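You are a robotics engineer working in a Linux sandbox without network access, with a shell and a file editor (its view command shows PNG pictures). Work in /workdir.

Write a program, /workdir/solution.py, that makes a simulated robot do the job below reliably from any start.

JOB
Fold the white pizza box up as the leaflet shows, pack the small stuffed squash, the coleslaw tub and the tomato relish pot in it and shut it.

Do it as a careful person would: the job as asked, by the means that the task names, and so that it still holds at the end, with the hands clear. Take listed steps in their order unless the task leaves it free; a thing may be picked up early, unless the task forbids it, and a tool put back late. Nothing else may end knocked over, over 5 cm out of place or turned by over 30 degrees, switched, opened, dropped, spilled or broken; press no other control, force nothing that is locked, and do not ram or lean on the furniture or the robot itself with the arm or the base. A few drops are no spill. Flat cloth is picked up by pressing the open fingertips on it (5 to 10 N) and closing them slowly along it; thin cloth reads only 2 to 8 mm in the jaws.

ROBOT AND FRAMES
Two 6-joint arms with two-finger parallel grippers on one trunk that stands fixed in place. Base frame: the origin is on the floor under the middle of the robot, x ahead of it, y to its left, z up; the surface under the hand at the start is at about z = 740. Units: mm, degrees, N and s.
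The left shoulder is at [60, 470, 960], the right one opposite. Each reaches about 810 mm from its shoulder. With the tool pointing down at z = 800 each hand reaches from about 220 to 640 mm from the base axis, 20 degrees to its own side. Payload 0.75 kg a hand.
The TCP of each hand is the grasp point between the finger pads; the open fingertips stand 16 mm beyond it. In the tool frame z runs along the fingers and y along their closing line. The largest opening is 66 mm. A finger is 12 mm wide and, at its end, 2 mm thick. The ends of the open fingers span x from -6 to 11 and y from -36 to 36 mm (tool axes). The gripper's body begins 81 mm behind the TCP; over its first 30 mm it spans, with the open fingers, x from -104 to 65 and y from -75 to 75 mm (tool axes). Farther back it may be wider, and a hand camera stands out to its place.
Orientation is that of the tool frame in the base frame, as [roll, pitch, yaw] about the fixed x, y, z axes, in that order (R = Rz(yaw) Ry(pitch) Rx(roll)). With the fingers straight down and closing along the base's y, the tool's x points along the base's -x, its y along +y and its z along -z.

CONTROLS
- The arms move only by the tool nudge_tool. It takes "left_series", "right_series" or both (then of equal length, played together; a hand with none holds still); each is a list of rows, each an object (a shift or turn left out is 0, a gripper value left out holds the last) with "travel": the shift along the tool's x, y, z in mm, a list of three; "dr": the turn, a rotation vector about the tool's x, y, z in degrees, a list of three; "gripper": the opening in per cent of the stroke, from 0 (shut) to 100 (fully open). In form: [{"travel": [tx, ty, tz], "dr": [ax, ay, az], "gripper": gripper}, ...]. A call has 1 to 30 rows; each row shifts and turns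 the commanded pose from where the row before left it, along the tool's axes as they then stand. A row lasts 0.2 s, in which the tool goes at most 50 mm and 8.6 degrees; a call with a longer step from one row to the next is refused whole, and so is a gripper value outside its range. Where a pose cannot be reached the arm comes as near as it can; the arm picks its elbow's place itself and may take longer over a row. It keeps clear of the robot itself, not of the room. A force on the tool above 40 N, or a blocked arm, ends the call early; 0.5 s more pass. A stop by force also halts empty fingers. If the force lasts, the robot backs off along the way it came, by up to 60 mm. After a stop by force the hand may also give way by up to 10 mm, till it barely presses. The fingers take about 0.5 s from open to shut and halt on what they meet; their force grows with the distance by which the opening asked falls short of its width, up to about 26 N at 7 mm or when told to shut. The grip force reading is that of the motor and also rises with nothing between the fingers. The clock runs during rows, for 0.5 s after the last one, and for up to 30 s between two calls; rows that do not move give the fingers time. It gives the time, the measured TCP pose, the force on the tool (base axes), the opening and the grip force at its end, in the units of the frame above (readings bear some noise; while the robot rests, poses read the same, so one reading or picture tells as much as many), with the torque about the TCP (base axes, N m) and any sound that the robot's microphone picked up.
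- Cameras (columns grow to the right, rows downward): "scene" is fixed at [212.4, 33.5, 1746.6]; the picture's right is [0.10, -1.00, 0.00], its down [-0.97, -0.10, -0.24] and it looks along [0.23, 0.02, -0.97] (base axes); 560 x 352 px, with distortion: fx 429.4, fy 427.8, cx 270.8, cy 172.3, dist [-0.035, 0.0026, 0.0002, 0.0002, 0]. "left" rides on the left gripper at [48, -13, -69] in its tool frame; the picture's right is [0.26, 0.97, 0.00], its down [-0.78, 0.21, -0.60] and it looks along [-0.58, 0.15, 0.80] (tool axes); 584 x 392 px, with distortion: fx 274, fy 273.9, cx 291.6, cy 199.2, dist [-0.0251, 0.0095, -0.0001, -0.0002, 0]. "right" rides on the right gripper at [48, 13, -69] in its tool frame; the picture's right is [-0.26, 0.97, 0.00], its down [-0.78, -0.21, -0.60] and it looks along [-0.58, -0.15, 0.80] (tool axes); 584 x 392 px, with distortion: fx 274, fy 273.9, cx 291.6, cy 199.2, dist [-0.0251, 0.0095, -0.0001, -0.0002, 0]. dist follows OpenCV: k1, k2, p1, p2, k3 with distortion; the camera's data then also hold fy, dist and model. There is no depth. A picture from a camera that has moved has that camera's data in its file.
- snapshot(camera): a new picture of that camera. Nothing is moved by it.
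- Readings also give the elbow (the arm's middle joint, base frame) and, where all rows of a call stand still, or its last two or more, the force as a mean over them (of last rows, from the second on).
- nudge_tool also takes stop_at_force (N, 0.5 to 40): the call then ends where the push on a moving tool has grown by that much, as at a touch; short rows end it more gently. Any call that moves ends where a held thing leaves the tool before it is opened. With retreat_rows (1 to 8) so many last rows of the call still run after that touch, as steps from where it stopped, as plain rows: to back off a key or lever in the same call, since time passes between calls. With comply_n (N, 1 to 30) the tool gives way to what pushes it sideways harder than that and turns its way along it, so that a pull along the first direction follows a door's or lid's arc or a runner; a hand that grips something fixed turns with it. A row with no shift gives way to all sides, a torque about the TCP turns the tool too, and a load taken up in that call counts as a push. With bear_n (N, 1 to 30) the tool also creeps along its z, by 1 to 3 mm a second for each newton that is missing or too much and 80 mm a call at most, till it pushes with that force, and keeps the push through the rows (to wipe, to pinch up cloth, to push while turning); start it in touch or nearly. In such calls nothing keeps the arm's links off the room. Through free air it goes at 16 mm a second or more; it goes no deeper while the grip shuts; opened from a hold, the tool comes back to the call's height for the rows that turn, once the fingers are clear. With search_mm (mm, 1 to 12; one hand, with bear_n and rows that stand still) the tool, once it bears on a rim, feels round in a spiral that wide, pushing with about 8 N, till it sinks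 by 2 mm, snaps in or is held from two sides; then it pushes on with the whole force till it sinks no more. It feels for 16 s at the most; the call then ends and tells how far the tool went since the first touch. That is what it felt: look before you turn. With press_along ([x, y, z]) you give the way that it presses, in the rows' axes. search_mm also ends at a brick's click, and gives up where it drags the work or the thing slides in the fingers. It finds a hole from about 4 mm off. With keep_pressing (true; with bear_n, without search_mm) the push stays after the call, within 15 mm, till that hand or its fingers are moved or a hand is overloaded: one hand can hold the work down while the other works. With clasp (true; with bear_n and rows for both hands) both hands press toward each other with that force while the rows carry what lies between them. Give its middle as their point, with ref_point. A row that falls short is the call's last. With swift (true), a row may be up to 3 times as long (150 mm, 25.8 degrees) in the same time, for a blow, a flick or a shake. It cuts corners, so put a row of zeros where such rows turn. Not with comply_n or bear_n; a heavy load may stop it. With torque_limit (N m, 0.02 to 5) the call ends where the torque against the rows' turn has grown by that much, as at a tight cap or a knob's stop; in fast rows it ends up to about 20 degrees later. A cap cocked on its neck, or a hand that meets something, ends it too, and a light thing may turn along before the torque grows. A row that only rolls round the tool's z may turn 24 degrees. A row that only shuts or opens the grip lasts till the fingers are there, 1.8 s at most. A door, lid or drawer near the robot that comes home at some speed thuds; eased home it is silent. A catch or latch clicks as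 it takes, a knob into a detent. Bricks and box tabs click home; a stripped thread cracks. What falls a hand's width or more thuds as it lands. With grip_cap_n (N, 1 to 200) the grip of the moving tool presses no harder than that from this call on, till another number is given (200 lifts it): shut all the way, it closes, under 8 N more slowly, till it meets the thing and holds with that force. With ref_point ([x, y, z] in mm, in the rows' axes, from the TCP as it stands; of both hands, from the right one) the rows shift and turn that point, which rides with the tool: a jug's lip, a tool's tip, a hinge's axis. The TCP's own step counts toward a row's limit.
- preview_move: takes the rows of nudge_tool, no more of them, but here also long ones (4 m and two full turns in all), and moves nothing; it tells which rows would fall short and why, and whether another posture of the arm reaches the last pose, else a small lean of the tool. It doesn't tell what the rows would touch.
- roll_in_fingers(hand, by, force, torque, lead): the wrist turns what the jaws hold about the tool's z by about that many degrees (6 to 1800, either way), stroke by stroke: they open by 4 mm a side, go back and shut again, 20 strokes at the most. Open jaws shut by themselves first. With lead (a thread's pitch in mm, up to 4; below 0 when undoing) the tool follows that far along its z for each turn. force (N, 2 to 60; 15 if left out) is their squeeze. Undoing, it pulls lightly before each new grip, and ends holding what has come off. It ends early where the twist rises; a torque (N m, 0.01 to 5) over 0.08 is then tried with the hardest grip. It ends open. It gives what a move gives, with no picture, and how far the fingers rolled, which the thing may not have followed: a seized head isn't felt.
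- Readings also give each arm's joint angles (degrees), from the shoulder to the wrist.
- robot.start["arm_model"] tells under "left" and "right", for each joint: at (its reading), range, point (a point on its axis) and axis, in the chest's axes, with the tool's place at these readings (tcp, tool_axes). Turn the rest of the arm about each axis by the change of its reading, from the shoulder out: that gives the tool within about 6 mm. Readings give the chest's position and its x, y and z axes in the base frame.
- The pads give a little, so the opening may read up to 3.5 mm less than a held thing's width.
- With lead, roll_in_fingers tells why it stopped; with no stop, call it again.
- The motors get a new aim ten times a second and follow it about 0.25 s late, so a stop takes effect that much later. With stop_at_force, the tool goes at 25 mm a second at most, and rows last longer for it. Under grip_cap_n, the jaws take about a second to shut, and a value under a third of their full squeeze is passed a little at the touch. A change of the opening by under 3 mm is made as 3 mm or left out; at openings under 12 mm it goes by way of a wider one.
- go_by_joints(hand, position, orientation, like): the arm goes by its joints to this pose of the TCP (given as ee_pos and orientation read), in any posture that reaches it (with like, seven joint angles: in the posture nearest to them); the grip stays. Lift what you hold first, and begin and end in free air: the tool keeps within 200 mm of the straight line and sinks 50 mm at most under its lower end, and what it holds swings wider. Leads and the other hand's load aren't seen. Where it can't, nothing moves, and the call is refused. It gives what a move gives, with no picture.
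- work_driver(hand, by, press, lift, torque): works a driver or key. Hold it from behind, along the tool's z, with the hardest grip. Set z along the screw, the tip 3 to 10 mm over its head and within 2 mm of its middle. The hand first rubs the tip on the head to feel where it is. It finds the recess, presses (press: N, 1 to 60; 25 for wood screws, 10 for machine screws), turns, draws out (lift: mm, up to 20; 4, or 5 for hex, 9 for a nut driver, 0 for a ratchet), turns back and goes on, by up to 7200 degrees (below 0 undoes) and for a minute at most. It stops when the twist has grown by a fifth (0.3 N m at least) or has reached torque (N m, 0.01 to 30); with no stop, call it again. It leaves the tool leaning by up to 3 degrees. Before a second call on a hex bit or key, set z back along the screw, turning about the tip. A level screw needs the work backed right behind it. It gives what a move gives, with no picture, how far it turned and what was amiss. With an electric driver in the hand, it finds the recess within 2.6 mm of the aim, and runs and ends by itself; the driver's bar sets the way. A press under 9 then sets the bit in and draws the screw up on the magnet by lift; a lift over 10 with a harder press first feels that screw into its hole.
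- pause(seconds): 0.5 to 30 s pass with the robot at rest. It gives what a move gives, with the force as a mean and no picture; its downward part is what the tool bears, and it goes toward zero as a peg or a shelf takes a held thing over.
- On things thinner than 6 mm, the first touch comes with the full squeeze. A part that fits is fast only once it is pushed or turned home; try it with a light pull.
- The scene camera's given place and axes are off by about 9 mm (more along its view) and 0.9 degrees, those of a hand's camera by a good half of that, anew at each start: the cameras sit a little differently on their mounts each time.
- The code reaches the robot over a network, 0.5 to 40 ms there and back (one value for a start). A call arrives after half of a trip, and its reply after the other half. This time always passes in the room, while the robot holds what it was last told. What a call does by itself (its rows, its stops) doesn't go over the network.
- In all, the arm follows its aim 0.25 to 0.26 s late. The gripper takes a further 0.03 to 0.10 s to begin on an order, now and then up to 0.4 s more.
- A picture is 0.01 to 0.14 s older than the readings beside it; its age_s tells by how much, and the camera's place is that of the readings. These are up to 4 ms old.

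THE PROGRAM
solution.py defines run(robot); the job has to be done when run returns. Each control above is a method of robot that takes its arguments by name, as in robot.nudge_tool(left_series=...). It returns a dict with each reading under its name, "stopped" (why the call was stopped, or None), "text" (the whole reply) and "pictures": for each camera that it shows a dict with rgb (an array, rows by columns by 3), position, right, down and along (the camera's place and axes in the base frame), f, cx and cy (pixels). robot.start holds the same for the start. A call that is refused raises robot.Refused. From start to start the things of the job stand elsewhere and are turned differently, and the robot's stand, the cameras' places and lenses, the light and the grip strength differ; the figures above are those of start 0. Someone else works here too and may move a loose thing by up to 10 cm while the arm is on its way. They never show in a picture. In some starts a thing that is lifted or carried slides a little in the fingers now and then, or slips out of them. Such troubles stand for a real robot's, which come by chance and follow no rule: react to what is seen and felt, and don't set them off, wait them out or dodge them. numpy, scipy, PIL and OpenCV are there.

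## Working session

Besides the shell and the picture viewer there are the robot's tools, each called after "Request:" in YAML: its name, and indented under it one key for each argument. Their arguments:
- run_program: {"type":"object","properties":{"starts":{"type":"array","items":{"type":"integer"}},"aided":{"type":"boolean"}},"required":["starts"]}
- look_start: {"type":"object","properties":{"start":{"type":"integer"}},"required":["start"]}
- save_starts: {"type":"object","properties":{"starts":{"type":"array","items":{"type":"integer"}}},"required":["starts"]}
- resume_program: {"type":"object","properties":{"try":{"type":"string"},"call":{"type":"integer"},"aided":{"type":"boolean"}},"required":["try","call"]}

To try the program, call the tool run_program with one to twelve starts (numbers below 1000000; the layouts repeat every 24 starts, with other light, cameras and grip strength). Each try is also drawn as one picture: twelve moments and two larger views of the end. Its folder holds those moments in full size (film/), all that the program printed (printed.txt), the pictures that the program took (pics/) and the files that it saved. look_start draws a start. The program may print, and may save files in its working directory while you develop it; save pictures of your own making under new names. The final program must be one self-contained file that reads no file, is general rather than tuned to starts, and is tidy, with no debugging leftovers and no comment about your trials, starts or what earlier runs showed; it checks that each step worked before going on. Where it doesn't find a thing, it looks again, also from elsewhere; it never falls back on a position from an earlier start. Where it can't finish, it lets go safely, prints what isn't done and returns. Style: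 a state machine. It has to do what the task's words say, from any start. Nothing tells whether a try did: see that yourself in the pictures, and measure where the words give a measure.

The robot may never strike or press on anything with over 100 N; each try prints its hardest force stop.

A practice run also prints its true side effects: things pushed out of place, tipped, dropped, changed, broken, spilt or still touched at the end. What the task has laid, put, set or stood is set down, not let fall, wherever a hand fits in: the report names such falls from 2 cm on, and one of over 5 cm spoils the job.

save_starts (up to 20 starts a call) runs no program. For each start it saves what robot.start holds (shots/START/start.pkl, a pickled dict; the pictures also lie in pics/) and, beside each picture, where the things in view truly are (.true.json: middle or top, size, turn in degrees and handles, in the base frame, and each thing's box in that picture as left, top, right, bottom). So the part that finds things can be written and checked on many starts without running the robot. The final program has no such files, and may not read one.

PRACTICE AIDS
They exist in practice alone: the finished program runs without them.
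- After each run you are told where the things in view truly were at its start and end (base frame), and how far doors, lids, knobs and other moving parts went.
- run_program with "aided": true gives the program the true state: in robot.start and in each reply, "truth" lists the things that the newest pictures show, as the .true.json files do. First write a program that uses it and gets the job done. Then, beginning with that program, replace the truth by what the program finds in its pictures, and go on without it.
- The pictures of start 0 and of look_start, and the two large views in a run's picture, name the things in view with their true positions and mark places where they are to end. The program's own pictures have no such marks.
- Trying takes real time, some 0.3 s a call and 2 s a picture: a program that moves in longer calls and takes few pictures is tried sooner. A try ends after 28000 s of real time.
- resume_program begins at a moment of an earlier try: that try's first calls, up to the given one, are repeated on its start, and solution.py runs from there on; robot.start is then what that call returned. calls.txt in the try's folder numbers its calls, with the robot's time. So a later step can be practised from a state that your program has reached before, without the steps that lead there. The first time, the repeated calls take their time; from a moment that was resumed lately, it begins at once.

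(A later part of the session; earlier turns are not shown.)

```bash
cd /workdir; cat dev/lib5.py dev/p3.py dev/p5.py dev/p6.py
```

```text
import numpy as np, cv2, json, pickle
from scipy.spatial.transform import Rotation as Rot
np.set_printoptions(precision=1,suppress=True,linewidth=200,formatter={'float':lambda v:'%.1f'%v})
def rpy(o): return Rot.from_euler('xyz',o,degrees=True).as_matrix()
def rv(v): return Rot.from_rotvec(np.array(v,float),degrees=True).as_matrix()
def rvec(R): return Rot.from_matrix(R).as_rotvec(degrees=True)
def unit(v): v=np.array(v,float); return v/np.linalg.norm(v)
def rx(a): a=np.radians(a); c,s=np.cos(a),np.sin(a); return np.array([[1,0,0],[0,c,-s],[0,s,c]])
def ry(a): a=np.radians(a); c,s=np.cos(a),np.sin(a); return np.array([[c,0,s],[0,1,0],[-s,0,c]])
def rz(a): a=np.radians(a); c,s=np.cos(a),np.sin(a); return np.array([[c,-s,0],[s,c,0],[0,0,1]])
def frame(z,y):
    z=unit(z); y=np.array(y,float); y=unit(y-z*(y@z)); return np.column_stack([np.cross(y,z),y,z])
DOWN=frame([0,0,-1],[0,1,0])
def tipv(side,op): return np.array([4.6,side*op/2,14.6])
def print(*a):
    with open('out.txt','a') as f: f.write(' '.join(str(x) for x in a)+'\n')
L1,L2,L3,OFF=305.94,300.,200.,11.31
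LO=np.array([-175,-104,2,-175,-105,-175.]); HI=np.array([175,70,178,175,126,175.])
PLAY=np.array([.14,.66,.4,.1,.2,.15])
def fk(h,q):
    s=1 if h=='right' else -1
    W=rz(s*q[0]); e=np.array([60,-470*s,960.])+W@ry(q[1]+OFF)@[0,0,L1]; F=W@ry(q[1]+q[2]); R=F@rz(s*q[3])@ry(q[4])@rz(s*q[5])
    return e+F@[0,0,L2]+L3*R[:,2],R
def ik(h,p,R):
    s=1 if h=='right' else -1
    w=p-L3*R[:,2]-[60,-470*s,960.]
    a=np.degrees(np.arctan2(w[1],w[0])); r=np.hypot(w[0],w[1]); d=np.linalg.norm(w)
    c=np.clip((d*d-L1*L1-L2*L2)/(2*L1*L2),-1,1); el=np.degrees(np.arccos(c))
    up=np.degrees(np.arctan2(r,w[2])-np.arctan2(L2*np.sqrt(1-c*c),L1+L2*c))
    M=(rz(a)@ry(up+el)).T@R
    return np.array([s*a,up-OFF,el+OFF,s*np.degrees(np.arctan2(M[1,2],M[0,2])),np.degrees(np.arccos(np.clip(M[2,2],-1,1))),s*np.degrees(np.arctan2(M[2,1],-M[2,0]))])
SOFT=np.array([.8,.17,.3,.6,.25,1.5])
def jac(h,q):
    p,R=fk(h,q); J=[]
    for j in range(6):
        p2,R2=fk(h,q+np.eye(6)[j]*.01); J.append(np.r_[(p2-p)/1000,np.radians(rvec(R2@R.T))]/np.radians(.01))
    return np.array(J).T
class Abort(Exception): pass
class Arm:
    def __init__(s,h,rd):
        s.h=h; s.dp=np.zeros(3); s.dR=np.eye(3); s.play=np.zeros(6); s.bias=np.zeros(6); s.read(rd); s.sync()
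    def read(s,rd):
        s.rp=np.array(rd[s.h+'_ee_pos']); s.rR=rpy(rd[s.h+'_orientation']); s.op=rd[s.h+'_opening']; s.F=np.array(rd[s.h+'_contact_force']); s.gf=rd[s.h+'_gripper_force']; s.q=ik(s.h,s.rp,s.rR)
    def sync(s): s.sent=(s.rp,s.rR); s.goal=s.pose(); s.qd=s.q; s.play=s.play*0; s.bias=np.zeros(6); s.gain=np.ones(6); s.trim=np.zeros(3); s.ff=0; s.push=np.zeros(3); s.width=s.grip=s.op
    def settle(s,V):
        """take the pose and push that are read as the aim"""
        s.goal=s.pose(); s.qd=s.q; s.push=np.array([0,0,-V]); s.bias=ik(s.h,*s.sent)-s.q-s.play-SOFT*(jac(s.h,s.q)[:3].T@s.push)
    def pose(s): return s.rp+s.dp,s.dR@s.rR
    def joints(s,p,R): return ik(s.h,p-s.dp,s.dR.T@R)
    def tip(s,side=0): p,R=s.pose(); return p+R@tipv(side,s.op)
    def rows(s,wps,step,turn,comp):
        p,R=s.goal; sp,sR=s.sent; qd=s.qd; play=s.play; f=s.push; w=s.width; gs=s.grip; out=[]; due=gs
        for x in wps:
            if not isinstance(x,dict): x=dict(tip=(p if x[0] is None else np.array(x[0],float)),R=R if len(x)<2 or x[1] is None else x[1],w=x[2] if len(x)>2 else w,side=None,F=x[3] if len(x)>3 else f,g=None)
            off=(lambda w:tipv(x['side'],w)) if x['side'] is not None else (lambda w:np.zeros(3))
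            t=p+R@off(w); d=rvec(R.T@x['R']); F=np.array(x['F'],float)
            n=max(1,int(np.ceil(max(np.linalg.norm(x['tip']-x['R']@off(x['w'])-p)/step,np.linalg.norm(d)/turn,np.linalg.norm(F-f)/7,abs(x['w']-w)/(11 if F.any() or f.any() else 66))-1e-6)))
            dt,df,dw=(x['tip']-t)/n,(F-f)/n,(x['w']-w)/n
            for i in range(n):
                R=R@rv(d/n); t=t+dt; f=f+df; w+=dw; p=t-R@off(w); q=s.joints(p,R)
                if np.any(q<LO+1) or np.any(q>HI-1) or q[2]<25 or q[4]<8: print('LIMIT',s.h,q,p); raise Abort
                if np.abs(f).max()>1e-6: ff=SOFT*(jac(s.h,q)[:3].T@(f+s.trim*min(1,np.linalg.norm(f)/14)))
                else: f=0*f; ff=0
                if comp: play=np.clip(play+1.5*(q-qd),-PLAY,PLAY)
                play=np.clip(play+1.5*(ff-s.ff),-PLAY,PLAY); s.ff=ff; qd=q; cp,cR=fk(s.h,q+ff+play+s.bias)
                dr=rvec(sR.T@cR); dv=sR.T@(cp-sp); k=max(1,np.linalg.norm(dr)/8.5,np.linalg.norm(dv)/49)
                row={'travel':(dv/k).tolist(),'dr':(dr/k).tolist()}; sp,sR=sp+sR@dv/k,sR@rv(dr/k)
                if x['g'] is not None: due=x['g']
                if due>62.5: due=66
                if abs(due-gs)>=3: gs=due; row['gripper']=float(np.clip(gs/.66,0,100))
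                due=w if x['g'] is None else x['g']
                out.append((row,(p,R),(sp,sR),qd,play,f,w,gs))
        if due>62.5: due=66
        if abs(due-gs)>=2 or due==66!=gs: out.append(({'travel':[0,0,0],'gripper':float(np.clip(due/.66,0,100))},*out[-1][1:-1],due))
        return out
class Bot:
    def __init__(s,robot):
        s.log=[]; s.seen={}; s.shots=[]; s.r=robot; s.last=robot.start; s.arms={h:Arm(h,s.last) for h in('left','right')}; s.L=s.arms['left']; s.R=s.arms['right']
        s.R.dp=np.array([.4,.6,-1.3]); s.R.dR=rv([1.1,.44,-2.36]); s.L.dp=np.array([0,0,-7.6]); s.R.sync(); s.L.sync()
    def take(s,rd):
        s.last=rd
        for a in s.arms.values(): a.read(rd)
        return rd
    def go(s,left=None,right=None,step=35,turn=6,tag=None,free=False,comp=True,**kw):
        ser={h:s.arms[h].rows(w,step,turn,comp) for h,w in(('left',left),('right',right)) if w}
        n=max(len(v) for v in ser.values())
        for h,v in ser.items():
            while len(v)<n: v.append(({'travel':[0,0,0]},*v[-1][1:]))
        for i in range(0,n,30):
            s.take(s.r.nudge_tool(**{h+'_series':[x[0] for x in v[i:i+30]] for h,v in ser.items()},**kw))
            for h,v in ser.items(): a=s.arms[h]; a.goal,a.sent,a.qd,a.play,a.push,a.width,a.grip=v[min(i+29,n-1)][1:]
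            if s.last['stopped'] or 'out of reach' in s.last['text']:
                print('STOP',s.last['stopped'],[l for l in s.last['text'].split('\n') if 'reach' in l])
                if not s.last['stopped']: raise Abort
                for h in ser: s.arms[h].sync()
                break
        extra=[l for l in s.last['text'].split('\n') if not l.startswith(('left_','right_','chest','time','truth','stops so')) and 'joints allow' not in l]
        if extra and tag is None: print(*extra)
        for h in ser:
            a=s.arms[h]
            s.log.append((h,tag,ik(h,*a.sent),a.q,a.F,s.last[h+'_moment'],a.play,a.bias)); pickle.dump(s.log,open('log.pkl','wb'))
            if free and not s.last['stopped'] and np.linalg.norm(a.F)<9:
                m=abs(a.play)>.95*PLAY; a.bias=a.bias+m*a.gain*(a.qd-a.q); a.gain=np.where(m,.6,a.gain)
            if tag is not None: print(tag,h[0],'e',a.pose()[0]-a.goal[0],'tips',*([a.tip(1),a.tip(-1)] if a.op>3 else [a.tip()]),'F',a.F,'op',a.op,a.gf,s.tr(),*extra)
        return s.last
    def bear(s,wps,n=3,tag=None,**kw):
        """rows under load, in short calls, with the push trimmed by the reading"""
        a=s.R
        for i in range(0,len(wps),n):
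            s.go(right=wps[i:i+n],tag=tag,**kw)
            if s.last['stopped']: return False
            e=a.push+a.F; e[2]+=4*(1-a.play[1]/PLAY[1])
            a.trim=np.clip(a.trim+np.array([.3,.3,.5])*e,[-5,-5,-8],[5,5,14])
        return True
    def tr(s):
        T={t['name'][16:]:t for t in s.last.get('truth',[]) if t['name'].startswith('white')}
        return ' '.join([f"{''.join(x[0] for x in n.split())}={T[n]['now']:.0f}" for n in T if abs(T[n].get('now',0)-s.seen.get(n,0))>=1.5 and s.seen.update({n:T[n]['now']}) is None]+([f"box {T['']['centre'][0]:.0f},{T['']['centre'][1]:.0f},{T['']['centre'][2]:.0f} {T['']['yaw']%360-180:.0f} {T['']['tilt']}"] if '' in T else []))
    def snap(s,c):
        r=s.r.snapshot(camera=c)
        if 'truth' in r: s.last['truth']=r['truth']
        s.shots.append((c,r['pictures'][c],{k:v for k,v in s.last.items() if k!='pictures'})); pickle.dump(s.shots,open('shots.pkl','wb'))
        return r['pictures'][c]
    def pause(s,t): s.take(s.r.pause(seconds=t)); print('pause',s.tr())
def box(b):
    t=[t for t in b.last['truth'] if t['name']=='white pizza box'][0]; return np.array([*t['centre'][:2],740.]),rz(t['yaw']-180)
def lean(d,t):
    d=unit([d[0],d[1],0]); t=np.radians(t); return frame(d*np.sin(t)+[0,0,-np.cos(t)],np.cross([0,0,1],d))
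def at(tip,R,op=0,side=0,F=(0,0,0),g=None): return dict(tip=np.array(tip,float),R=R,w=op,side=side,F=F,g=g)
def run(robot):
    try: main(Bot(robot))
    except Abort: pass
def angle(b,n): return [t['now'] for t in b.last['truth'] if t['name']=='white pizza box '+n][0]
Z=np.array([0,0,1.])
class Lever:
    def __init__(s,b,cr,out,side=1,V=24):
        s.b=b; s.cr=cr; s.out=out; s.ax=np.cross(out,Z); s.R=frame(-Z,out*side); s.side=side; s.V=V; s.a=0
    def W(s,tau,w,V=None,up=0,H=0,g=None,a=None):
        V=s.V if V is None else V; A=s.cr-s.out*(s.a if a is None else a)+Z*(1.4+up)
        return at(A,rv(s.ax*tau)@s.R,w,-s.side,-Z*V-s.out*H,g)
    def wid(s,tau,h,d):
        t=np.radians(tau); p=np.array([s.a+h*np.sin(t),1.4+h*np.cos(t)]); u=np.array([-np.cos(t),np.sin(t)])
        return -p@u+np.sqrt((p@u)**2-p@p+d*d)-.1*h
    def land(s,a,tau=-2.3,hi=80,o=0):
        s.a=a; b=s.b; g=b.R.goal[0]
        travel(b,s.W(tau,66,0,hi,a=a-o)); b.go(right=[s.W(tau,66,0,12,a=a-o)],free=True,turn=8)
        b.go(right=[s.W(tau,66,0,6)],free=True)
        b.go(right=[s.W(tau,66,0),s.W(tau,66)],tag='load')
    def stroke(s,d,rest,top=38,cap=10,h0=0):
        h=d*np.sin(np.radians(rest))+h0; t0=0 if rest else -2.3
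        s.b.go(right=[s.W(t0,s.wid(t0,h,d),H=5,g=0)]*3+[s.W(t,s.wid(t,h,d),H=5,g=0) for t in np.linspace(t0,top,7)[1:]],turn=8,tag='stroke',grip_cap_n=cap)
    def back(s,top=38,tau=1):
        w=s.b.R.op
        s.b.go(right=[s.W(top,w,18,H=3,g=w+4),s.W(top-7,min(66,w+16),18,H=2),s.W(top-21,66,18,H=2),s.W(tau,66,H=2)],turn=8,tag='back')
    def close(s,tau,ws,cap=14): s.b.go(right=[s.W(tau,w,20,H=5) for w in ws],tag='close',grip_cap_n=cap)
    def shift(s,a):
        s.b.go(right=[s.W(3,66,0),s.W(3,66,0,6),s.W(3,66,0,6,a=a)],free=True); s.a=a
        s.b.go(right=[s.W(3,66,0),s.W(3,66)],tag='load')
    def sweep(s,pts): s.b.go(right=[s.W(t,w,H=H) for t,w,H in pts],tag='sweep',grip_cap_n=200)
    def leave(s,pts=()):
        s.b.go(right=[s.W(t,w,18) for t,w in pts]+[s.W(3,66,14),s.W(3,66,0),s.W(3,66,0,5,a=s.a-6),s.W(3,66,0,80,a=s.a-6)],turn=8,tag='left',free=True)
def drag(b,to,yaw=0):
    C,B=box(b); R=B@DOWN; T=np.array([*to,740.]); Q=rz(yaw)@DOWN
    def W(C,R,V,up=0): return at(C+Z*(2.8+up),R,66,0,-Z*V)
    b.go(right=[W(C,R,0,60),W(C,R,0,8)],free=True)
    b.go(right=[W(C,R,0),W(C,R,14)],tag='load'); b.go(right=[W(T,Q,14)],step=15,tag='drag')
    b.go(right=[W(T,Q,0),W(T,Q,0,90)],tag='up',free=True)
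def side(b,sx,fing):
    C,B=box(b); L=Lever(b,C+B@[101.5*sx,0,1.4],B@[sx,0,0],fing); d=48.6
    L.land(66-d-4); L.stroke(d,0); L.back(); L.stroke(d,21); L.back(); L.stroke(d,32); L.close(38,[29,24,20,17,17]); L.back()
    L.shift(40); L.sweep([(15,60,3),(28,50,5),(33,42,6),(35,34,6),(35,28,6),(33,24,6),(30,22,5)]); b.pause(5); L.leave([(35,34),(28,55)])
def pick(b,Rs,p):
    """finger choice by wrist roll margin"""
    return min((1,-1),key=lambda f:max(abs(b.R.joints(p,R(f))[5]) for R in Rs))
def ear(b,sx,sy,A=(-30,25),end=122,V=26):
    C,B=box(b); O=C+B@[101.5*sx,83.3*sy,2.8]; u=B@[0,sy,0]; v=B@[-sx,0,0]; A=np.array(A,float); P=O+u*A[0]+v*A[1]
    fing=pick(b,[lambda f,t=t:frame(-Z,f*(u*np.cos(t)+v*np.sin(t))) for t in (-.9,0,.8)],P)
    def W(th,w,lean,V=V,up=0):
        t=np.radians(th); y=u*np.cos(t)+v*np.sin(t); n=v*np.cos(t)-u*np.sin(t)
        if np.cross(fing*y,-Z)@n<0: lean=lean*1.6
        return at(P+Z*(up+5*np.sin(np.radians(lean))),rv(np.cross(y,Z)*4)@frame(-unit(Z-n*np.tan(np.radians(lean))),fing*y),w,-fing,-Z*V)
    def S(ps,r,lean,V=V):
        t=np.radians(ps); e=r*np.array([np.cos(t),np.sin(t)])+4*np.array([np.sin(t),-np.cos(t)])-A
        return W(np.degrees(np.arctan2(e[1],e[0])),min(66,np.linalg.norm(e)),lean,V)
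    travel(b,W(-50,66,14,0,80))
    b.go(right=[W(-50,66,14,0,8)],free=True,turn=8)
    b.go(right=[W(-50,66,14,0),W(-50,66,14)])
    b.go(right=[S(0,29,14),S(15,30,14),S(30,31,14),S(45,32,12),S(60,33,9)],turn=8,tag='ear60',grip_cap_n=200)
    b.go(right=[S(75,34,6),S(90,35,3),S(105,36,0),S(end,37,0)],turn=8,tag='earend'); b.pause(3)
    b.go(right=[S(105,36,0),S(90,36,0),S(55,33,0),S(55,33,0,0)],turn=8)
    b.go(right=[(b.R.goal[0]+Z*80,None,66)],tag='left',free=True)
def travel(b,wp,h='right',zmin=835):
    """to a waypoint by joint interpolation, at height"""
    a=b.arms[h]; g,R=a.goal; p=wp['tip']-wp['R']@tipv(wp['side'],wp['w']); top=np.r_[g[:2],max(g[2],zmin)]
    q0,q1=a.joints(top,R),a.joints(p,wp['R']); n=int(max(np.abs(q1-q0).max()/25,1))+1
    way=[(top,None)]
    for i in range(1,n):
        x,Q=fk(h,q0+(q1-q0)*i/n); x=x+a.dp; x[2]=max(x[2],min(top[2],p[2])); way.append((x,a.dR@Q))
    b.go(**{h:way+[wp]},free=True,turn=8,step=45)
def sind(a): return np.sin(np.radians(a))
def cosd(a): return np.cos(np.radians(a))
class Fold:
    def __init__(s,b,cr,out,d,side=None,soft=10,V=27,H=2,top=47,cap=10):
        s.b=b; s.cr=cr; s.out=out; s.ax=np.cross(out,Z); s.d=d; s.soft=soft; s.V=V; s.H=H; s.top=top; s.cap=cap; s.a=0; s.hold=0; s.dV=0
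        s.side=side or pick(b,[lambda f,t=t:rv(s.ax*t)@frame(-Z,out*f) for t in(0,top)],cr); s.R=frame(-Z,out*s.side)
    def W(s,tau,w,V=None,up=0,H=0,g=None,a=None):
        V=s.V if V is None else V; A=s.cr-s.out*(s.a if a is None else a)+Z*(1.4+up)
        return at(A,rv(s.ax*tau)@s.R,w,-s.side,-Z*V-s.out*H,g)
    def span(s,phi,tau):
        """opening with the flap's edge on the outer finger"""
        h=s.d*sind(phi-tau)-s.a*sind(tau); return s.a*cosd(tau)+s.d*cosd(phi-tau)-.1*h+1.4*abs(sind(phi-tau))
    def stuck(s,rest,tau): return tau+np.degrees(np.arcsin(min(1,(s.a*sind(tau)+s.d*sind(rest))/s.d)))
    def far(s,rest): return 66-s.d*cosd(rest)+.1*s.d*sind(rest)-(4 if rest<5 else 1)
    def land(s,a,tau,o=0):
        s.a=a; b=s.b
        travel(b,s.W(tau,66,0,80,a=a-o)); b.go(right=[s.W(tau,66,0,10,a=a-o),s.W(tau,66,0,6)],free=True,turn=8)
        s.load(tau)
    def load(s,tau):
        b=s.b; a=b.R; a.trim=a.trim*0; b.bear([s.W(tau,66,0),s.W(tau,66,16)],tag='touch')
        s.cr=s.cr+Z*(a.tip(-s.side)[2]-s.cr[2]-1.4)
        b.bear([s.W(tau,66,H=s.H)],tag='load')
    def shift(s,a,tau=0):
        s.b.go(right=[s.W(tau,66,0),s.W(tau,66,0,6),s.W(tau,66,0,6,a=a)],free=True); s.a=a
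        s.load(tau)
    def follow(s,slip=0):
        s.cr=s.cr+s.out*((s.b.R.tip(-s.side)-s.cr)@s.out+s.a-slip)
    def stroke(s,rest,goal,slack=11):
        b=s.b; top=s.top if rest>5 else s.top-3; t0=0 if rest>5 else -2.3; ts=np.linspace(t0,top,10); slides=s.stuck(rest,top)>top+42
        path=[(t,s.span(min(goal,s.stuck(rest,t),t+max(45,rest+(goal-top-rest)*t/top)),t)) for t in ts]
        b.bear([s.W(*path[0],H=s.H,g=path[0][1]-slack)]*3,grip_cap_n=s.cap,tag='grip')
        b.bear([s.W(t,w-2,H=s.H,g=w-slack) for t,w in path[1:]],tag='stroke')
        phi=s.stuck(rest,top)
        if slides and goal>100:
            w=s.span(goal,top); b.go(right=[s.W(top,x,H=s.H) for x in np.linspace(b.R.op,w,5)[1:]]+[s.W(top,w,H=s.H)],tag='close',grip_cap_n=14)
            ph=np.arange(top,top+100.); phi=ph[np.argmin(abs(s.span(ph,top)-b.R.op))]
        if s.hold: b.pause(s.hold)
        w=b.R.op
        b.go(right=[s.W(top,w,22,g=w+4)]+[s.W(t,66-max(0,62-w)*max(0,t/top)**(1.4 if rest>5 else 4),20) for t in np.linspace(top,0,7)[1:-1]]+[s.W(0,66,18)],turn=8,tag='back %.0f'%phi)
        return phi
    def arc(s,phi,r):
        x,z=s.a+r*cosd(phi)+2.4*sind(phi),r*sind(phi)-2.4*cosd(phi)-1.4
        return min(s.top,np.degrees(np.arctan2(z,x))),np.hypot(x,z)
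    def sweep(s,goal,r=28,hold=2):
        b=s.b; pts=[(15,62),(28,54)]+[s.arc(p,r) for p in np.linspace(110,goal,6)]
        b.go(right=[s.W(t,w,26,H=s.H) for t,w in pts],tag='sweep',grip_cap_n=200); b.pause(hold)
        b.go(right=[s.W(t,min(66,w+3),18) for t,w in pts[-2::-1]]+[s.W(3,66,14)],turn=8,tag='back')
    def flatten(s,r=30,hold=3):
        b=s.b; pts=[(15,62),(28,54)]+[s.arc(p,r) for p in np.linspace(110,150,4)]
        if not b.bear([s.W(t,w,24,H=s.H) for t,w in pts],tag='sweep',grip_cap_n=200): return
        def O(phi,tau,w,V,H=0,up=0): return at(s.cr+s.out*(r*cosd(phi)+2.4*sind(phi))+Z*(r*sind(phi)-2.4*cosd(phi)+up),rv(s.ax*tau)@s.R,w,s.side,-Z*V-s.out*H)
        b.go(right=[O(155,14,38,20,4),O(178,-3,42,22,2)],tag='flat'); b.pause(hold)
        b.go(right=[O(160,-3,42,12,2),O(135,-3,46,5,2),O(110,-3,50,0),O(85,-3,56,0),O(70,0,66,0,up=8),O(70,0,66,0,up=60)],step=10,tag='left',free=True)
    def leave(s):
        s.b.go(right=[s.W(3,66,0),s.W(3,66,0,5,a=s.a-6),s.W(3,66,0,80,a=s.a-6)],turn=8,tag='left',free=True)
    def ratchet(s,goal,rest=0,look=None):
        s.land(s.far(rest),-2.3 if rest<5 else 0,0 if rest<5 else 8)
        for i in range(6):
            phi=s.stroke(rest,goal); rest=.56*(phi-s.soft); s.follow(6)
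            if look: s.cr=np.r_[look()[:2],s.cr[2]]
            if phi>goal-12: break
            s.shift(s.far(rest))
        return rest
def lock(b,al,de,X=-10,r=42):
    C,B=box(b); out=B@[0,1,0]; ax=np.cross(out,Z); R=frame(-Z,out)
    y0=86.6+49*cosd(al)+r*cosd(de)+2.4*sind(de); z0=1.4+49*sind(al)+r*sind(de)-2.4*cosd(de)
    def W(y,z,tau,w,V=0,g=None): return at(C+B@[X,y,z],rv(ax*tau)@R,w,-1,-Z*V,g)
    travel(b,W(y0+6,z0+35,-35,66)); b.go(right=[W(y0+4,z0+5,-35,66)],free=True,tag='pre')
    b.go(right=[W(y0,z0,-35,66,1),W(y0-10,z0-4,-35,60,2)],step=6,tag='1',grip_cap_n=200)
    b.go(right=[W(72,68,-35,44,4)],step=6,tag='2')
    b.go(right=[W(60,60,-28,40,6)],step=6,tag='3')
    b.go(right=[W(52,51,-20,38,8)],step=6,tag='3b')
    b.go(right=[W(50,40,-13,36,8)],step=6,tag='4')
    if b.R.F[2]>22: return
    b.go(right=[W(52,29,-7,33,8),W(57,21,0,28,6)],step=6,tag='5')
    if b.last['stopped']: return
    b.go(right=[W(64,15,2,21,5),W(70,13,4,14,4)],step=6,tag='6')
    b.go(right=[W(77,12,5,8,4,g=0)]*4,step=6,tag='7'); b.snap('right')
    b.go(right=[W(72,14,3,20)],tag='open'); b.go(right=[W(60,14,0,44),W(60,85,0,44),W(50,100,0,66)],tag='up',free=True)
class Fold2(Fold):
    def first(s,cap=12):
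        b=s.b; a=b.R; s.a=s.far(0); a.trim=a.trim*0
        travel(b,s.W(-7,66,0,80)); b.go(right=[s.W(-7,66,0,16),s.W(-7,66,0,11)],free=True,turn=8)
        b.bear([s.W(-7,66,0,5),s.W(-7,66,20,5)]); zo=a.tip(s.side)[2]
        b.bear([s.W(1,66,20)]); zi=a.tip(-s.side)[2]
        s.cr=np.r_[s.cr[:2],zi-1.4]; t0=-np.degrees((zi-zo)/66); print('rock',zo,zi,t0)
        b.bear([s.W(t0,66,H=s.H)],tag='load'); s.t0=t0; s.cap=cap
    def stroke(s,rest,goal,slack=11,top=None):
        b=s.b; top=top or (s.top if rest>5 else s.top-3); t0=0 if rest>5 else s.t0; ts=np.linspace(t0,top,10); slides=s.stuck(rest,top)>top+42
        path=[(t,s.span(min(goal,s.stuck(rest,t),t+max(45,rest+(goal-top-rest)*t/top)),t)) for t in ts]
        b.bear([s.W(*path[0],H=s.H,g=path[0][1]-slack)]*3,grip_cap_n=s.cap,tag='grip')
        b.bear([s.W(t,w-2,H=s.H,g=w-slack) for t,w in path[1:]],tag='stroke')
        phi=s.stuck(rest,top)
        if slides and goal>100:
            w=s.span(goal,top); b.go(right=[s.W(top,x,H=s.H) for x in np.linspace(b.R.op,w,5)[1:]]+[s.W(top,w,H=s.H)],tag='close',grip_cap_n=14)
        w=b.R.op
        b.go(right=[s.W(top,w,22,g=w+4)]+[s.W(t,66-max(0,62-w)*max(0,t/top)**(1.4 if rest>5 else 4),20) for t in np.linspace(top,0,7)[1:-1]]+[s.W(0,66,18)],turn=8,tag='back %.0f'%phi)
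def bear(s,wps,n=3,tag=None,**kw):
    a=s.R
    for i in range(0,len(wps),n):
        w=wps[i:i+n]; V=-w[-1]['F'][2]
        k=dict(bear_n=V-4,press_along=(w[len(w)//2]['R'].T@-Z).tolist()) if V>=18 and a.push[2]<-12 else {}
        s.go(right=w,tag=tag,**k,**kw)
        if s.last['stopped']: return False
    return True
Bot.bear=bear
def slide(b,to,yaw=0):
    C,B=box(b); T=np.array([*to,740.]); Q=rz(yaw)
    def W(C,B,z,w,g=None): return at(C+B@[0,83,z],B@DOWN,w,0,g=g)
    travel(b,W(C,B,90,40)); b.go(right=[W(C,B,28,40)],free=True); b.go(right=[W(C,B,28,9,0)]*3,grip_cap_n=200)
    b.go(right=[W(T,Q,29,9,0)],step=25,tag='slid'); b.go(right=[W(T,Q,29,40)]*2+[W(T,Q,90,66)],free=True)
def over(b,name,cr,out,d,goal):
    C,B=box(b); L=Fold2(b,C+B@[*cr,1.4],B@[*out,0],d,H=2); L.cap=11
    for i in range(4):
        rest=angle(b,name); C,B=box(b); L.cr=np.r_[(C+B@[*cr,0])[:2],L.cr[2]]; A=min(L.far(rest)-2,48)
        if i: L.shift(A)
        else: L.land(A,0,6)
        C,B=box(b); L.a=(C+B@[*cr,0]-b.R.tip(-L.side))@L.out; L.follow(0); print('a',L.a,rest)
        if rest>52: L.sweep(goal,27,8); break
        L.stroke(rest,125)
    L.leave(); b.snap('right')
```

```bash
cd /workdir; cat dev/p7.py dev/p8.py dev/p9.py
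```

```text
def lidpt(t,r,off):
    d=np.array([0,-cosd(t),sind(t)]); n=np.array([0,sind(t),cosd(t)]); w=min(t,90)
    return np.array([0,-86.6-49*cosd(w),1.4+49*sind(w)])+r*d+off*n
def anchor(b,X=-20,Y=25,t=24,V=16):
    C,B=box(b); P=C+B@[X,Y,2.8]; R=frame(B@unit([.2,-1,0])*sind(t)-Z*cosd(t),B@[0,1,0])
    travel(b,at(P+Z*90,R,0),'left'); b.go(left=[at(P+Z*10,R,0)],free=True)
    b.go(left=[at(P,R,0),at(P,R,0,F=-Z*V)],tag='anchor')
def lift(b,top=55):
    C,B=box(b); f=angle(b,'lid flap'); ax=B@[1,0,0]; R0=lean(B@[1,0,0],0)
    def W(t,tilt,w,dep=10,g=None): return at(C+B@lidpt(t,163.1+(40.5-dep)*cosd(f),(40.5-dep)*sind(f)),rv(-ax*tilt)@R0,w,0,g=g)
    travel(b,W(0,-5,40,-50)); b.go(right=[W(0,-5,40)],free=True)
    b.go(right=[W(0,-5,3,g=0)]*4,grip_cap_n=10,tag='pinch')
    for ts in((10,20),(30,40),(50,top)): b.go(right=[W(t,-5+t*.72,3,g=0) for t in ts],step=20,tag='lift')
    b.pause(3)
    b.go(right=[W(top,-5+top*.72,40)]*2+[W(top,-5+top*.72,40,-30)],tag='open')
    b.go(right=[(b.R.goal[0]+B@[0,-60,60],lean(B@[1,0,0],0))],tag='away',free=True)
def lift(b,sx=1,r=75,top=90):
    C,B=box(b); f=angle(b,'left lid wing' if sx>0 else 'right lid wing'); ax=B@[1,0,0]; R0=frame(-Z,B@[-1,0,0])
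    if (R0[:,0]@B[:,1])>0: R0=frame(-Z,B@[1,0,0])
    def W(t,w,h=22,g=None): return at(C+B@(lidpt(t,r,h)+[sx*(97.3+26*cosd(f)),0,0]),rv(-ax*max(0,t-25)*.5)@R0,w,0,g=g)
    travel(b,W(0,40,90)); b.go(right=[W(0,40)],free=True)
    b.go(right=[W(0,3,g=0)]*4,grip_cap_n=14,tag='pinch')
    for ts in((10,20),(30,40),(50,60),(70,80),(85,top)): b.go(right=[W(t,3,g=0) for t in ts],step=20,tag='lift')
    b.pause(6)
    b.go(right=[W(t,3,g=0) for t in(80,70,60,50)],step=20,tag='down')
    b.go(right=[W(50,30)]*2+[W(50,30,60)],tag='open')
    b.go(right=[(b.R.goal[0]+[0,0,110],None)],tag='away',free=True)
def ear2(b,sx,sy=-1,A=(-22,63),V=20):
    C,B=box(b); O=C+B@[101.5*sx,83.3*sy,2.8]; u=B@[0,sy,0]; v=B@[-sx,0,0]; A=np.array(A,float); P=O+u*A[0]+v*A[1]
    fing=pick(b,[lambda f,t=t:frame(-Z,f*(u*np.cos(t)+v*np.sin(t))) for t in (-.5,-1.8)],P)
    def S(q,V=V,up=0):
        e=np.array(q)-A; y=unit(u*e[0]+v*e[1])
        return at(P+Z*up,rv(np.cross(y,Z)*5)@frame(-Z,fing*y),min(66,np.linalg.norm(e)),-fing,-Z*V)
    pts=[(37,32),(24,33),(10,35),(-5,35),(-18,32),(-28,27),(-32,24)]
    travel(b,S(pts[0],0,80)); b.go(right=[S(pts[0],0,8)],free=True,turn=8); b.go(right=[S(pts[0],0),S(pts[0])])
    b.go(right=[S(q) for q in pts[1:4]],turn=8,tag='e',grip_cap_n=200); b.go(right=[S(q) for q in pts[4:]],turn=8,tag='e'); b.pause(5)
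    b.go(right=[S(q) for q in pts[-2:1:-1]]+[S((22,33)),S((22,33),0),S((22,33),0,80)],turn=8,tag='left')
    b.go(right=[(None,None,66)],free=True)
def shut(b,r=100):
    C,B=box(b); t0=angle(b,'back wall'); a=b.R
    def W(t,off=-2,F=(0,0,0),dr=0): return at(C+B@lidpt(t,r+dr,off-3),lean(B@[0,1,0],max(0,62-max(0,t-50)*.7)),66,0,F)
    g=a.goal[0]; b.go(right=[(g+B@[0,-170,20],None,66)],free=True)
    w=W(t0,-25); w['tip']=w['tip']-w['R'][:,2]*90; travel(b,w); b.go(right=[W(t0,-18)],tag='pre',free=True)
    for ts in((t0,60,70),(80,90),(100,112)): b.go(right=[W(t) for t in ts],step=15,tag='push')
    p,R=b.L.goal; b.go(left=[(p,R,0,(0,0,0)),(p-R[:,2]*75,R),(p+B@[0,200,130],R)],tag='off')
    for ts in((120,130),(140,150),(160,170)): b.go(right=[W(t) for t in ts],step=15,tag='push'); 
    b.snap('scene')
    b.go(right=[W(180,2,-Z*10,4)],step=15,tag='press'); b.pause(4)
    b.go(right=[W(180,2,dr=4),W(180,-100)],step=15,tag='up'); b.pause(4)
def shut(b,r=113):
    C,B=box(b); t0=angle(b,'back wall'); a=b.R; ax=B@[1,0,0]
    fing=pick(b,[lambda f,t=t:rv(ax*t)@frame(-Z,B@[0,f,0]) for t in(75,10)],C+B@lidpt(90,r,0))
    def W(t,w=66,off=-1.4,T=0,V=0,dr=0):
        tilt=np.clip(160-t,12,75)
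        return at(C+B@lidpt(t,r+dr,off),rv(ax*tilt)@frame(-Z,B@[0,fing,0]),w,-fing,B@[0,cosd(t),-sind(t)]*T-Z*V)
    g=a.goal[0]; b.go(right=[(g+B@[0,-170,20],None,66)],free=True)
    w=W(t0,66,-8); w['tip']=w['tip']-w['R'][:,2]*90; travel(b,w); b.go(right=[W(t0,66,-8)],tag='pre',free=True)
    for ts in((t0,50,60,70),(80,90,97)): b.go(right=[W(t) for t in ts],step=15,tag='push')
    b.go(right=[W(97,46),W(97,46),W(97,46,T=8)],tag='fork',grip_cap_n=200); b.snap('right')
    p,R=b.L.goal; b.go(left=[(p,R,0,(0,0,0)),(p-R[:,2]*75,R)],tag='off'); b.go(left=[(p+B@[0,200,130],R)],tag='off')
    b.go(right=[W(105,46,T=7),W(115,46,T=5),W(125,46,T=3)],step=15,tag='push')
    for ts in((135,142),(150,160),(170,175)): b.go(right=[W(t,66 if t>145 else 50) for t in ts],step=15,tag='push'); 
    b.snap('scene')
    b.go(right=[W(180,66,1.4,0,10,4)],step=15,tag='press'); b.pause(4)
    b.go(right=[W(180,66,1.4,dr=4),W(180,66,-100)],step=15,tag='up'); b.pause(4)
def wing(b,name,sx,goal=88,hang=False):
    C,B=box(b); cr=(sx*97.3,-232); L=Fold2(b,C+B@[*cr,1.4],B@[sx,0,0],40.2,H=2,V=24)
    if hang: L.t0=-6; L.cap=11; L.land(L.far(0),-6)
    else: L.first(12)
    L.stroke(0,60,top=30)
    for i in range(3):
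        rest=angle(b,name)
        if rest>40: break
        C,B=box(b); L.cr=np.r_[(C+B@[*cr,0])[:2],L.cr[2]]; L.shift(L.far(rest)-2)
        C,B=box(b); L.a=(C+B@[*cr,0]-b.R.tip(-L.side))@L.out; L.follow(0); print('a',L.a,rest)
        ts=np.linspace(0,45,46); top=ts[np.argmax(np.r_[[L.stuck(rest,t)>=goal for t in ts[:-1]],True])]
        path=[(t,L.span(min(goal,L.stuck(rest,t)),t)) for t in np.linspace(0,top,7)]
        b.bear([L.W(*path[0],H=2,g=path[0][1]-6)]*3,grip_cap_n=12,tag='grip')
        b.bear([L.W(t,w,H=2,g=w-(5 if t<top*.7 else 3)) for t,w in path[1:]],tag='stroke %.0f'%top); b.pause(5)
        w=b.R.op; b.go(right=[L.W(top,w,22,g=w+4)]+[L.W(t,66-max(0,62-w)*max(0,t/top)**1.4,20) for t in np.linspace(top,0,5)[1:-1]]+[L.W(0,66,18)],turn=8,tag='back')
    L.leave()
def flap(b):
    C,B=box(b); cr=(0,-298.7); name='lid flap'; L=Fold2(b,C+B@[*cr,1.4],B@[0,-1,0],40.5,H=2,V=24); L.first(12); L.stroke(0,60,top=30)
    for i in range(4):
        rest=angle(b,name); C,B=box(b); L.cr=np.r_[(C+B@[*cr,0])[:2],L.cr[2]]; L.shift(min(L.far(rest)-2,48))
        C,B=box(b); L.a=(C+B@[*cr,0]-b.R.tip(-L.side))@L.out; L.follow(0); print('a',L.a,rest)
        if rest>52: L.sweep(178,27,10); break
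        L.stroke(rest,125)
    L.leave()
def raise_lid(b,top=50):
    C,B=box(b); f=angle(b,'lid flap'); ax=B@[1,0,0]; R0=lean(B@[1,0,0],0)
    def W(t,w,dep=10,g=None): return at(C+B@lidpt(t,163.1+(40.5-dep)*cosd(f),(40.5-dep)*sind(f)),rv(-ax*t*.75)@R0,w,0,g=g)
    travel(b,W(0,40,-50)); b.go(right=[W(0,40)],free=True)
    b.go(right=[W(0,10)],grip_cap_n=200); b.go(right=[W(0,3,g=0)]*5,grip_cap_n=8.5,tag='pinch')
    for ts in((10,20),(30,40),(top,)): b.go(right=[W(t,3,g=0) for t in ts],step=20,tag='lift')
    b.pause(3); b.go(right=[W(t,3,g=0) for t in(40,30,25)],step=20,tag='down')
    b.go(right=[W(25,40)]*2+[W(25,40,-40)],tag='open')
def crease(b,r=113,end=152):
    C,B=box(b); t0=angle(b,'back wall'); a=b.R; ax=B@[1,0,0]
    fing=pick(b,[lambda f,t=t:rv(ax*t)@frame(-Z,B@[0,f,0]) for t in(75,10)],C+B@lidpt(90,r,0))
    def W(t,w=66,off=-1.4,T=0,V=0,dr=0):
        tilt=np.clip(160-t,12,75)
        return at(C+B@lidpt(t,r+dr,off),rv(ax*tilt)@frame(-Z,B@[0,fing,0]),w,-fing,B@[0,cosd(t),-sind(t)]*T-Z*V)
    if t0<10: raise Abort
    g=a.goal[0]; b.go(right=[(g+B@[0,-100,40],None,66)],free=True)
    w=W(t0,66,-12,dr=15); w['tip']=w['tip']-w['R'][:,2]*90; travel(b,w); b.go(right=[W(t0,66,-12,dr=15)],tag='pre',free=True)
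    for ts in((t0,30,40,50,60,70),(80,90,97)): b.go(right=[W(t,dr=np.clip((70-t)/3,0,15)) for t in ts],step=15,tag='push')
    b.go(right=[W(97,46),W(97,46),W(97,46,T=8)],tag='fork',grip_cap_n=200)
    p,R=b.L.goal; b.go(left=[(p,R,0,(0,0,0)),(p-R[:,2]*85,R)],tag='off'); b.go(left=[(p+B@[0,200,130],R)],tag='off')
    b.go(right=[W(105,46,T=7),W(115,46,T=5),W(125,46,T=3)],step=15,tag='push')
    b.go(right=[W(t,50) for t in (135,145,end)],step=15,tag='push'); b.pause(10)
    b.go(right=[W(t,52) for t in (140,130,120)],step=15,tag='back')
    b.go(right=[W(t,66,-1.4-(120-t)*.9) for t in (110,100,90,80)],step=15,tag='back')
    p,R=a.goal; b.go(right=[(p-R[:,2]*50,R)],tag='away')
def raise_lid(b,sx=1,r=75,top=62):
    C,B=box(b); ax=B@[1,0,0]; fing=sx*(1 if (frame(-Z,B@[1,0,0])[:,0]@B[:,1])<0 else -1); R0=frame(-Z,B@[sx*fing,0,0])
    def W(t,w,h=7,g=None,a=2): return at(C+B@(lidpt(t,r,h)+[sx*(97.3-a),0,0]),rv(-ax*t*.45)@R0,w,-fing,g=g)
    travel(b,W(0,50,90,a=6)); b.go(right=[W(0,50,5,a=6)],free=True)
    b.go(right=[W(0,w,h,a=a) for w,h,a in((36,5,4),(28,6,3),(20,8,2),(12,9,2))]+[W(0,3,9,g=0)]*3,grip_cap_n=16,tag='pinch')
    for ts in((10,20),(30,40),(50,top)): b.go(right=[W(t,3,9,g=0) for t in ts],step=20,tag='lift')
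    b.pause(4); b.go(right=[W(t,3,9,g=0) for t in(50,40,32)],step=20,tag='down')
    b.go(right=[W(32,w,9,a=5) for w in(15,30,45,50)],tag='open'); b.go(right=[(b.R.goal[0]+Z*90,None)],tag='up')
def turnbox(b,to,yaw,P=(101.5,40)):
    C,B=box(b); y0=np.degrees(np.arctan2(B[1,0],B[0,0])); T=np.array([*to,740.])
    fing=pick(b,[lambda f,t=t:rz(t)@frame(-Z,[f,0,0]) for t in(y0,yaw)],C+B@[*P,30])
    def W(u,z,w,g=None):
        Q=rz(y0+(yaw-y0)*u); return at(C+(T-C)*u+Q@[*P,z],Q@frame(Q.T@unit(Q@[0,0,-1]+np.array([.1,.1,0])*(1+max(0,z-30)/70)),[fing,0,0]),w,0,g=g)
    p,R=b.R.goal; b.go(right=[(np.r_[p[:2],985],None)],free=True)
    travel(b,W(0,230,40),zmin=985); b.go(right=[W(0,28,40)],free=True); b.go(right=[W(0,28,3,0)]*3,grip_cap_n=200)
    b.go(right=[W(u,29,3,0) for u in np.linspace(0,1,13)[1:]],step=25,tag='slid'); b.go(right=[W(1,29,40)]*2+[W(1,230,40)],free=True)
def clasp(b,r=125,sw=26,out=23,lam=25,drift=25,N=18,end=77):
    C,B=box(b); a0,l0=angle(b,'back wall'),angle(b,'lid'); w0={1:angle(b,'left lid wing'),-1:angle(b,'right lid wing')}; T0=a0+l0
    def W(sx,T,w=None,N=0,gap=0,up=0):
        u=np.clip((T-T0)/(135-T0),0,1); al=a0+(90-a0)*u
        w=w0[sx]+(92-w0[sx])*np.clip((T-T0)/(116-T0),0,1)
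        d=np.array([0,-cosd(T),sind(T)]); n=np.array([0,sind(T),cosd(T)])
        P=np.array([sx*(97.3+sw*cosd(w)+1.4*sind(w)+4.9+gap),-86.6-49*cosd(al)+drift*u,1.4+49*sind(al)+up])+r*d+(sw*sind(w)-1.4*cosd(w))*n
        z=-np.array([sx*sind(out),-cosd(out)*sind(lam),cosd(out)*cosd(lam)]); x=unit(np.array([sx,0,0])-z*(z@[sx,0,0]))
        return at(C+B@P,B@np.column_stack([x,np.cross(z,x),z]),0,0,B@[-sx*N,0,0])
    H={'right':1,'left':-1}
    for h,sx in H.items(): travel(b,W(sx,T0,gap=45,up=70),h,zmin=970)
    b.go(**{h:[W(sx,T0,gap=40),W(sx,T0,gap=10)] for h,sx in H.items()},free=True,tag='pre'); b.snap('scene')
    def run(Ts): b.go(**{h:[W(sx,T,N=np.interp(T,[T0,116,124],[0,14,N])) for T in Ts] for h,sx in H.items()},tag='T%d'%Ts[-1])
    run(np.linspace(T0,100,6)); run([104,108,112,116]); run([120,124]); b.snap('scene'); b.snap('left'); b.snap('right')
    run([128,132,136]); run([140,145,150]); run([155,160,164,90+end]); b.snap('scene')
    b.go(**{h:[W(sx,90+end,N=0),W(sx,90+end,gap=12,up=3),W(sx,90+end,gap=25,up=70)] for h,sx in H.items()},tag='off'); b.pause(3)
def press(b):
    C,B=box(b); p,R=b.L.goal; b.go(left=[(p+[-30,120,60],None)],free=True)
    R=b.R.goal[1]; P=C+B@[0,50,51.8]
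    b.go(right=[at(P+Z*110,R)],free=True); b.go(right=[at(P+Z*50,R),at(P+Z*25,R),at(P,R),at(P,R,F=-Z*10)],step=10,tag='press'); b.pause(8)
    b.go(right=[at(P,R),at(P+Z*90,R)],tag='up'); b.pause(10)
def clasp(b,r=105,drift=20,N=18):
    C,B=box(b); a0,l0=angle(b,'back wall'),angle(b,'lid'); w0={1:angle(b,'left lid wing'),-1:angle(b,'right lid wing')}; T0=a0+l0
    def lid(T,r,s):
        u=np.clip((T-T0)/(135-T0),0,1); al=a0+(90-a0)*u
        return np.array([0,-86.6-49*cosd(al)+drift*u,1.4+49*sind(al)])+r*np.array([0,-cosd(T),sind(T)])+s*np.array([0,sind(T),cosd(T)])
    def tool(sx,T,out):
        lam=np.interp(T,[T0,150,175],[32,8,0]); z=-np.array([sx*sind(out),-cosd(out)*sind(lam),cosd(out)*cosd(lam)])
        return frame(z,[-1,0,0])
    def W(sx,T,k,N=0,gap=0,up=0):
        w=w0[sx]+(93-w0[sx])*k
        P=lid(T,r,40*sind(w)+12)+[sx*(97.3+40*cosd(w)+1.4*sind(w)+1.1+gap),0,up]
        return at(C+B@P,B@tool(sx,T,26.5),0,0,B@[-sx*N,0,0])
    h=(52+1.4)/(-tool(1,150,26.5)[:,2]@[0,-sind(150),-cosd(150)]); rq=r+h*(-tool(1,150,26.5)[:,2]@[0,-cosd(150),sind(150)]); print('h',h,rq)
    def Q(sx,T,out,N,gap=0,up=0):
        R=tool(sx,T,out); P=lid(T,rq,-1.4)+[sx*(98.7+gap),0,up]
        return at(C+B@(P+R[:,2]*h-R[:,1]*sx*(2.08+.434*h)),B@R,0,0,B@[-sx*N,0,0])
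    H={'right':1,'left':-1}
    for hd,sx in H.items(): travel(b,W(sx,T0,0,gap=45,up=70),hd,zmin=970)
    b.go(**{hd:[W(sx,T0,0,gap=40),W(sx,T0,0,gap=10)] for hd,sx in H.items()},free=True,tag='pre'); b.snap('left'); b.snap('right')
    def run(f,pts,tag): b.go(**{hd:[f(sx,*p) for p in pts] for hd,sx in H.items()},tag=tag)
    run(W,[(T0,0,0),(T0,.2,3),(T0,.4,5),(T0+2,.6,7)],'A1')
    run(W,[(T,k,n) for T,k,n in zip(np.linspace(T0,105,6)[1:],np.linspace(.65,.85,5),np.linspace(7.5,9,5))],'A2')
    run(W,[(109,.95,11),(113,1,14),(117,1,N),(120,1,N)],'A3'); b.snap('left'); b.snap('right')
    run(W,[(T,1,N) for T in(125,130,135)],'B1'); run(W,[(T,1,N) for T in(140,145,150)],'B2'); b.snap('left')
    run(Q,[(T,o,N-4) for T,o in((150,21),(151,15),(153,9))],'C')
    run(Q,[(T,9,N-4) for T in(158,163,168,173)],'D'); b.snap('left')
    run(Q,[(173,9,7),(173,9,0),(173,9,0,15,0),(173,12,0,25,70)],'off'); b.pause(3)
def press(b):
    C,B=box(b); p,R=b.L.goal; b.go(left=[(p+[-30,120,60],None)],free=True)
    R=b.R.goal[1]; R=frame(unit([.3,.2,-1]),R[:,1]); P=C+B@[20,40,51.8]
    b.go(right=[at(P+Z*80,R)],free=True); b.go(right=[at(P+Z*50,R),at(P+Z*25,R),at(P,R),at(P,R,F=-Z*10)],step=10,tag='press'); b.pause(8)
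    b.go(right=[at(P,R),at(P+Z*70,R)],tag='up'); b.pause(10)
def thing(b,n): return [t for t in b.last['truth'] if t['name']==n][0]
def pack(b,name,XY,tilt,hgt,cap=5.5):
    t=thing(b,name); C,B=box(b); P=np.array([*t['centre'][:2],750+hgt-6.]); Q=C+B@[*XY,3+hgt-6]; S=np.array([60,470,0.])
    d0,d1=(P-S)*[1,1,0],(Q-S)*[1,1,0]
    d0=rz(40 if tilt>25 else 0)@d0
    if 'squash' in name:
        u=rz(t['yaw'])@[0,1,0]; d0=u*np.sign(u@d0); d1=-B[:,1]
    R0,R1=lean(d0,tilt),lean(d1,tilt); print(name,t)
    travel(b,at(P+Z*60,R0,66),'left',zmin=880); b.go(left=[(P+Z*32,R0)],free=True,tag='over'); b.snap('left')
    b.go(left=[(P,R0)],step=15,tag='down'); b.go(left=[at(P+R0@tipv(0,0),R0,66,0,g=0)]*8,grip_cap_n=cap,tag='grip')
    G=lambda p,R:at(p+R@tipv(0,0),R,66,0,g=0)
    b.go(left=[G(P+Z*80,R0),G(Q+Z*85,R1)],tag='carry',free=True); b.go(left=[G(Q+Z*8,R1),G(Q,R1)],step=15,tag='set'); b.snap('left')
    b.go(left=[(Q,R1,66)]*3+[(Q+Z*85,R1)],tag='up',free=True); print([ (t['name'],t['centre'],t.get('tilt')) for t in b.last['truth'] if t['name']==name])
def clasp2(b,r=105,lead=5,lam0=36):
    C,B=box(b); a0,l0=angle(b,'back wall'),angle(b,'lid'); w0={1:angle(b,'left lid wing'),-1:angle(b,'right lid wing')}; T0=a0+l0
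    def lid(T,r,s):
        u=np.clip((T-T0)/(135-T0),0,1); al=a0+(90-a0)*u
        return np.array([0,-86.6-49*cosd(al)+15*u,1.4+49*sind(al)])+r*np.array([0,-cosd(T),sind(T)])+s*np.array([0,sind(T),cosd(T)])
    def tool(sx,T,out):
        lam=np.interp(T,[T0,110,150,175],[lam0,28,8,0]); z=-np.array([sx*sind(out),-cosd(out)*sind(lam),cosd(out)*cosd(lam)])
        return frame(z,[-1,0,0])
    def W(sx,T,k,N=0,gap=0,up=0):
        w=w0[sx]+(93-w0[sx])*k
        P=lid(T,r,40*sind(w)+lead)+[sx*(97.3+40*cosd(w)+1.4*sind(w)+1.1+gap),0,up]
        return at(C+B@P,B@tool(sx,T,26.5),0,0,B@[-sx*N,0,0])
    H={'right':1,'left':-1}
    for hd,sx in H.items(): travel(b,W(sx,T0,0,gap=45,up=70),hd,zmin=970)
    b.go(**{hd:[W(sx,T0,0,gap=40),W(sx,T0,0,gap=10)] for hd,sx in H.items()},free=True,tag='pre')
    def run(f,pts,tag):
        b.go(**{hd:[f(sx,*p) for p in pts] for hd,sx in H.items()})
        c,Q=box(b); a,l=angle(b,'back wall'),angle(b,'lid'); T=a+l; o=[]
        for hd in H:
            p=Q.T@(b.arms[hd].tip()-c)-[0,-86.6-49*cosd(a),1.4+49*sind(a)]; o+=[hd[0],np.array([p[0],p@[0,-cosd(T),sind(T)],p@[0,sind(T),cosd(T)]]),'e',B.T@(b.arms[hd].pose()[0]-b.arms[hd].goal[0]),'F',B.T@b.arms[hd].F]
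        print(tag,np.array(pts[-1],float),*o,'w %.0f %.0f bw %.0f l %.0f'%(angle(b,'left lid wing'),angle(b,'right lid wing'),a,l),B.T@(c-C))
    run(W,[(T0,k,n) for k,n in((0,0),(.15,0),(.3,1),(.45,2),(.6,3),(.7,4))],'A1')
    run(W,[(T,.7,5) for T in np.linspace(T0,110,6)[1:]],'A2')
    for p in((114,.8,6),(118,.9,7),(122,1,8),(127,1,8),(132,1,8),(137,1,8),(142,1,8),(147,1,8)): run(W,[p],'B')
    b.snap('left'); b.snap('right')
    z=tool(1,147,26.5)[:,2]; h=(40+lead+1.4)/(z@[0,sind(147),cosd(147)]); rq=r-h*(z@[0,-cosd(147),sind(147)]); print('h',h,rq)
    def Q(sx,T,out,N,gap=0,up=0):
        R=tool(sx,T,out); P=lid(T,rq,-1.4)+[sx*(98.7+gap),0,up]
        return at(C+B@(P+R[:,2]*h-R[:,1]*sx*(2.08+.434*h)),B@R,0,0,B@[-sx*N,0,0])
    for p in((147,21,8),(148,15,8),(149,9,8),(154,9,8),(159,9,8),(164,9,8),(169,9,8),(173,9,8)): run(Q,[p],'C')
    b.snap('left'); b.snap('right')
    run(Q,[(173,9,4),(173,9,0),(173,9,0,15,0),(173,12,0,25,70)],'off'); b.pause(3)
def angle(b,n):
    T={t['name'][16:]:t for t in b.last['truth']}
    if n in T: return T[n]['now']
    if n=='back wall' and 'lid' in T:
        C,B=box(b); p=B.T@(np.array(T['lid']['centre'])-C); l=T['lid']['now']; a=np.arange(-5,100,.25)
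        return a[np.argmin(np.hypot(-86.6-49*cosd(a)-81.5*cosd(a+l)-p[1],1.4+49*sind(a)+81.5*sind(a+l)-p[2]))]
    return np.nan
```

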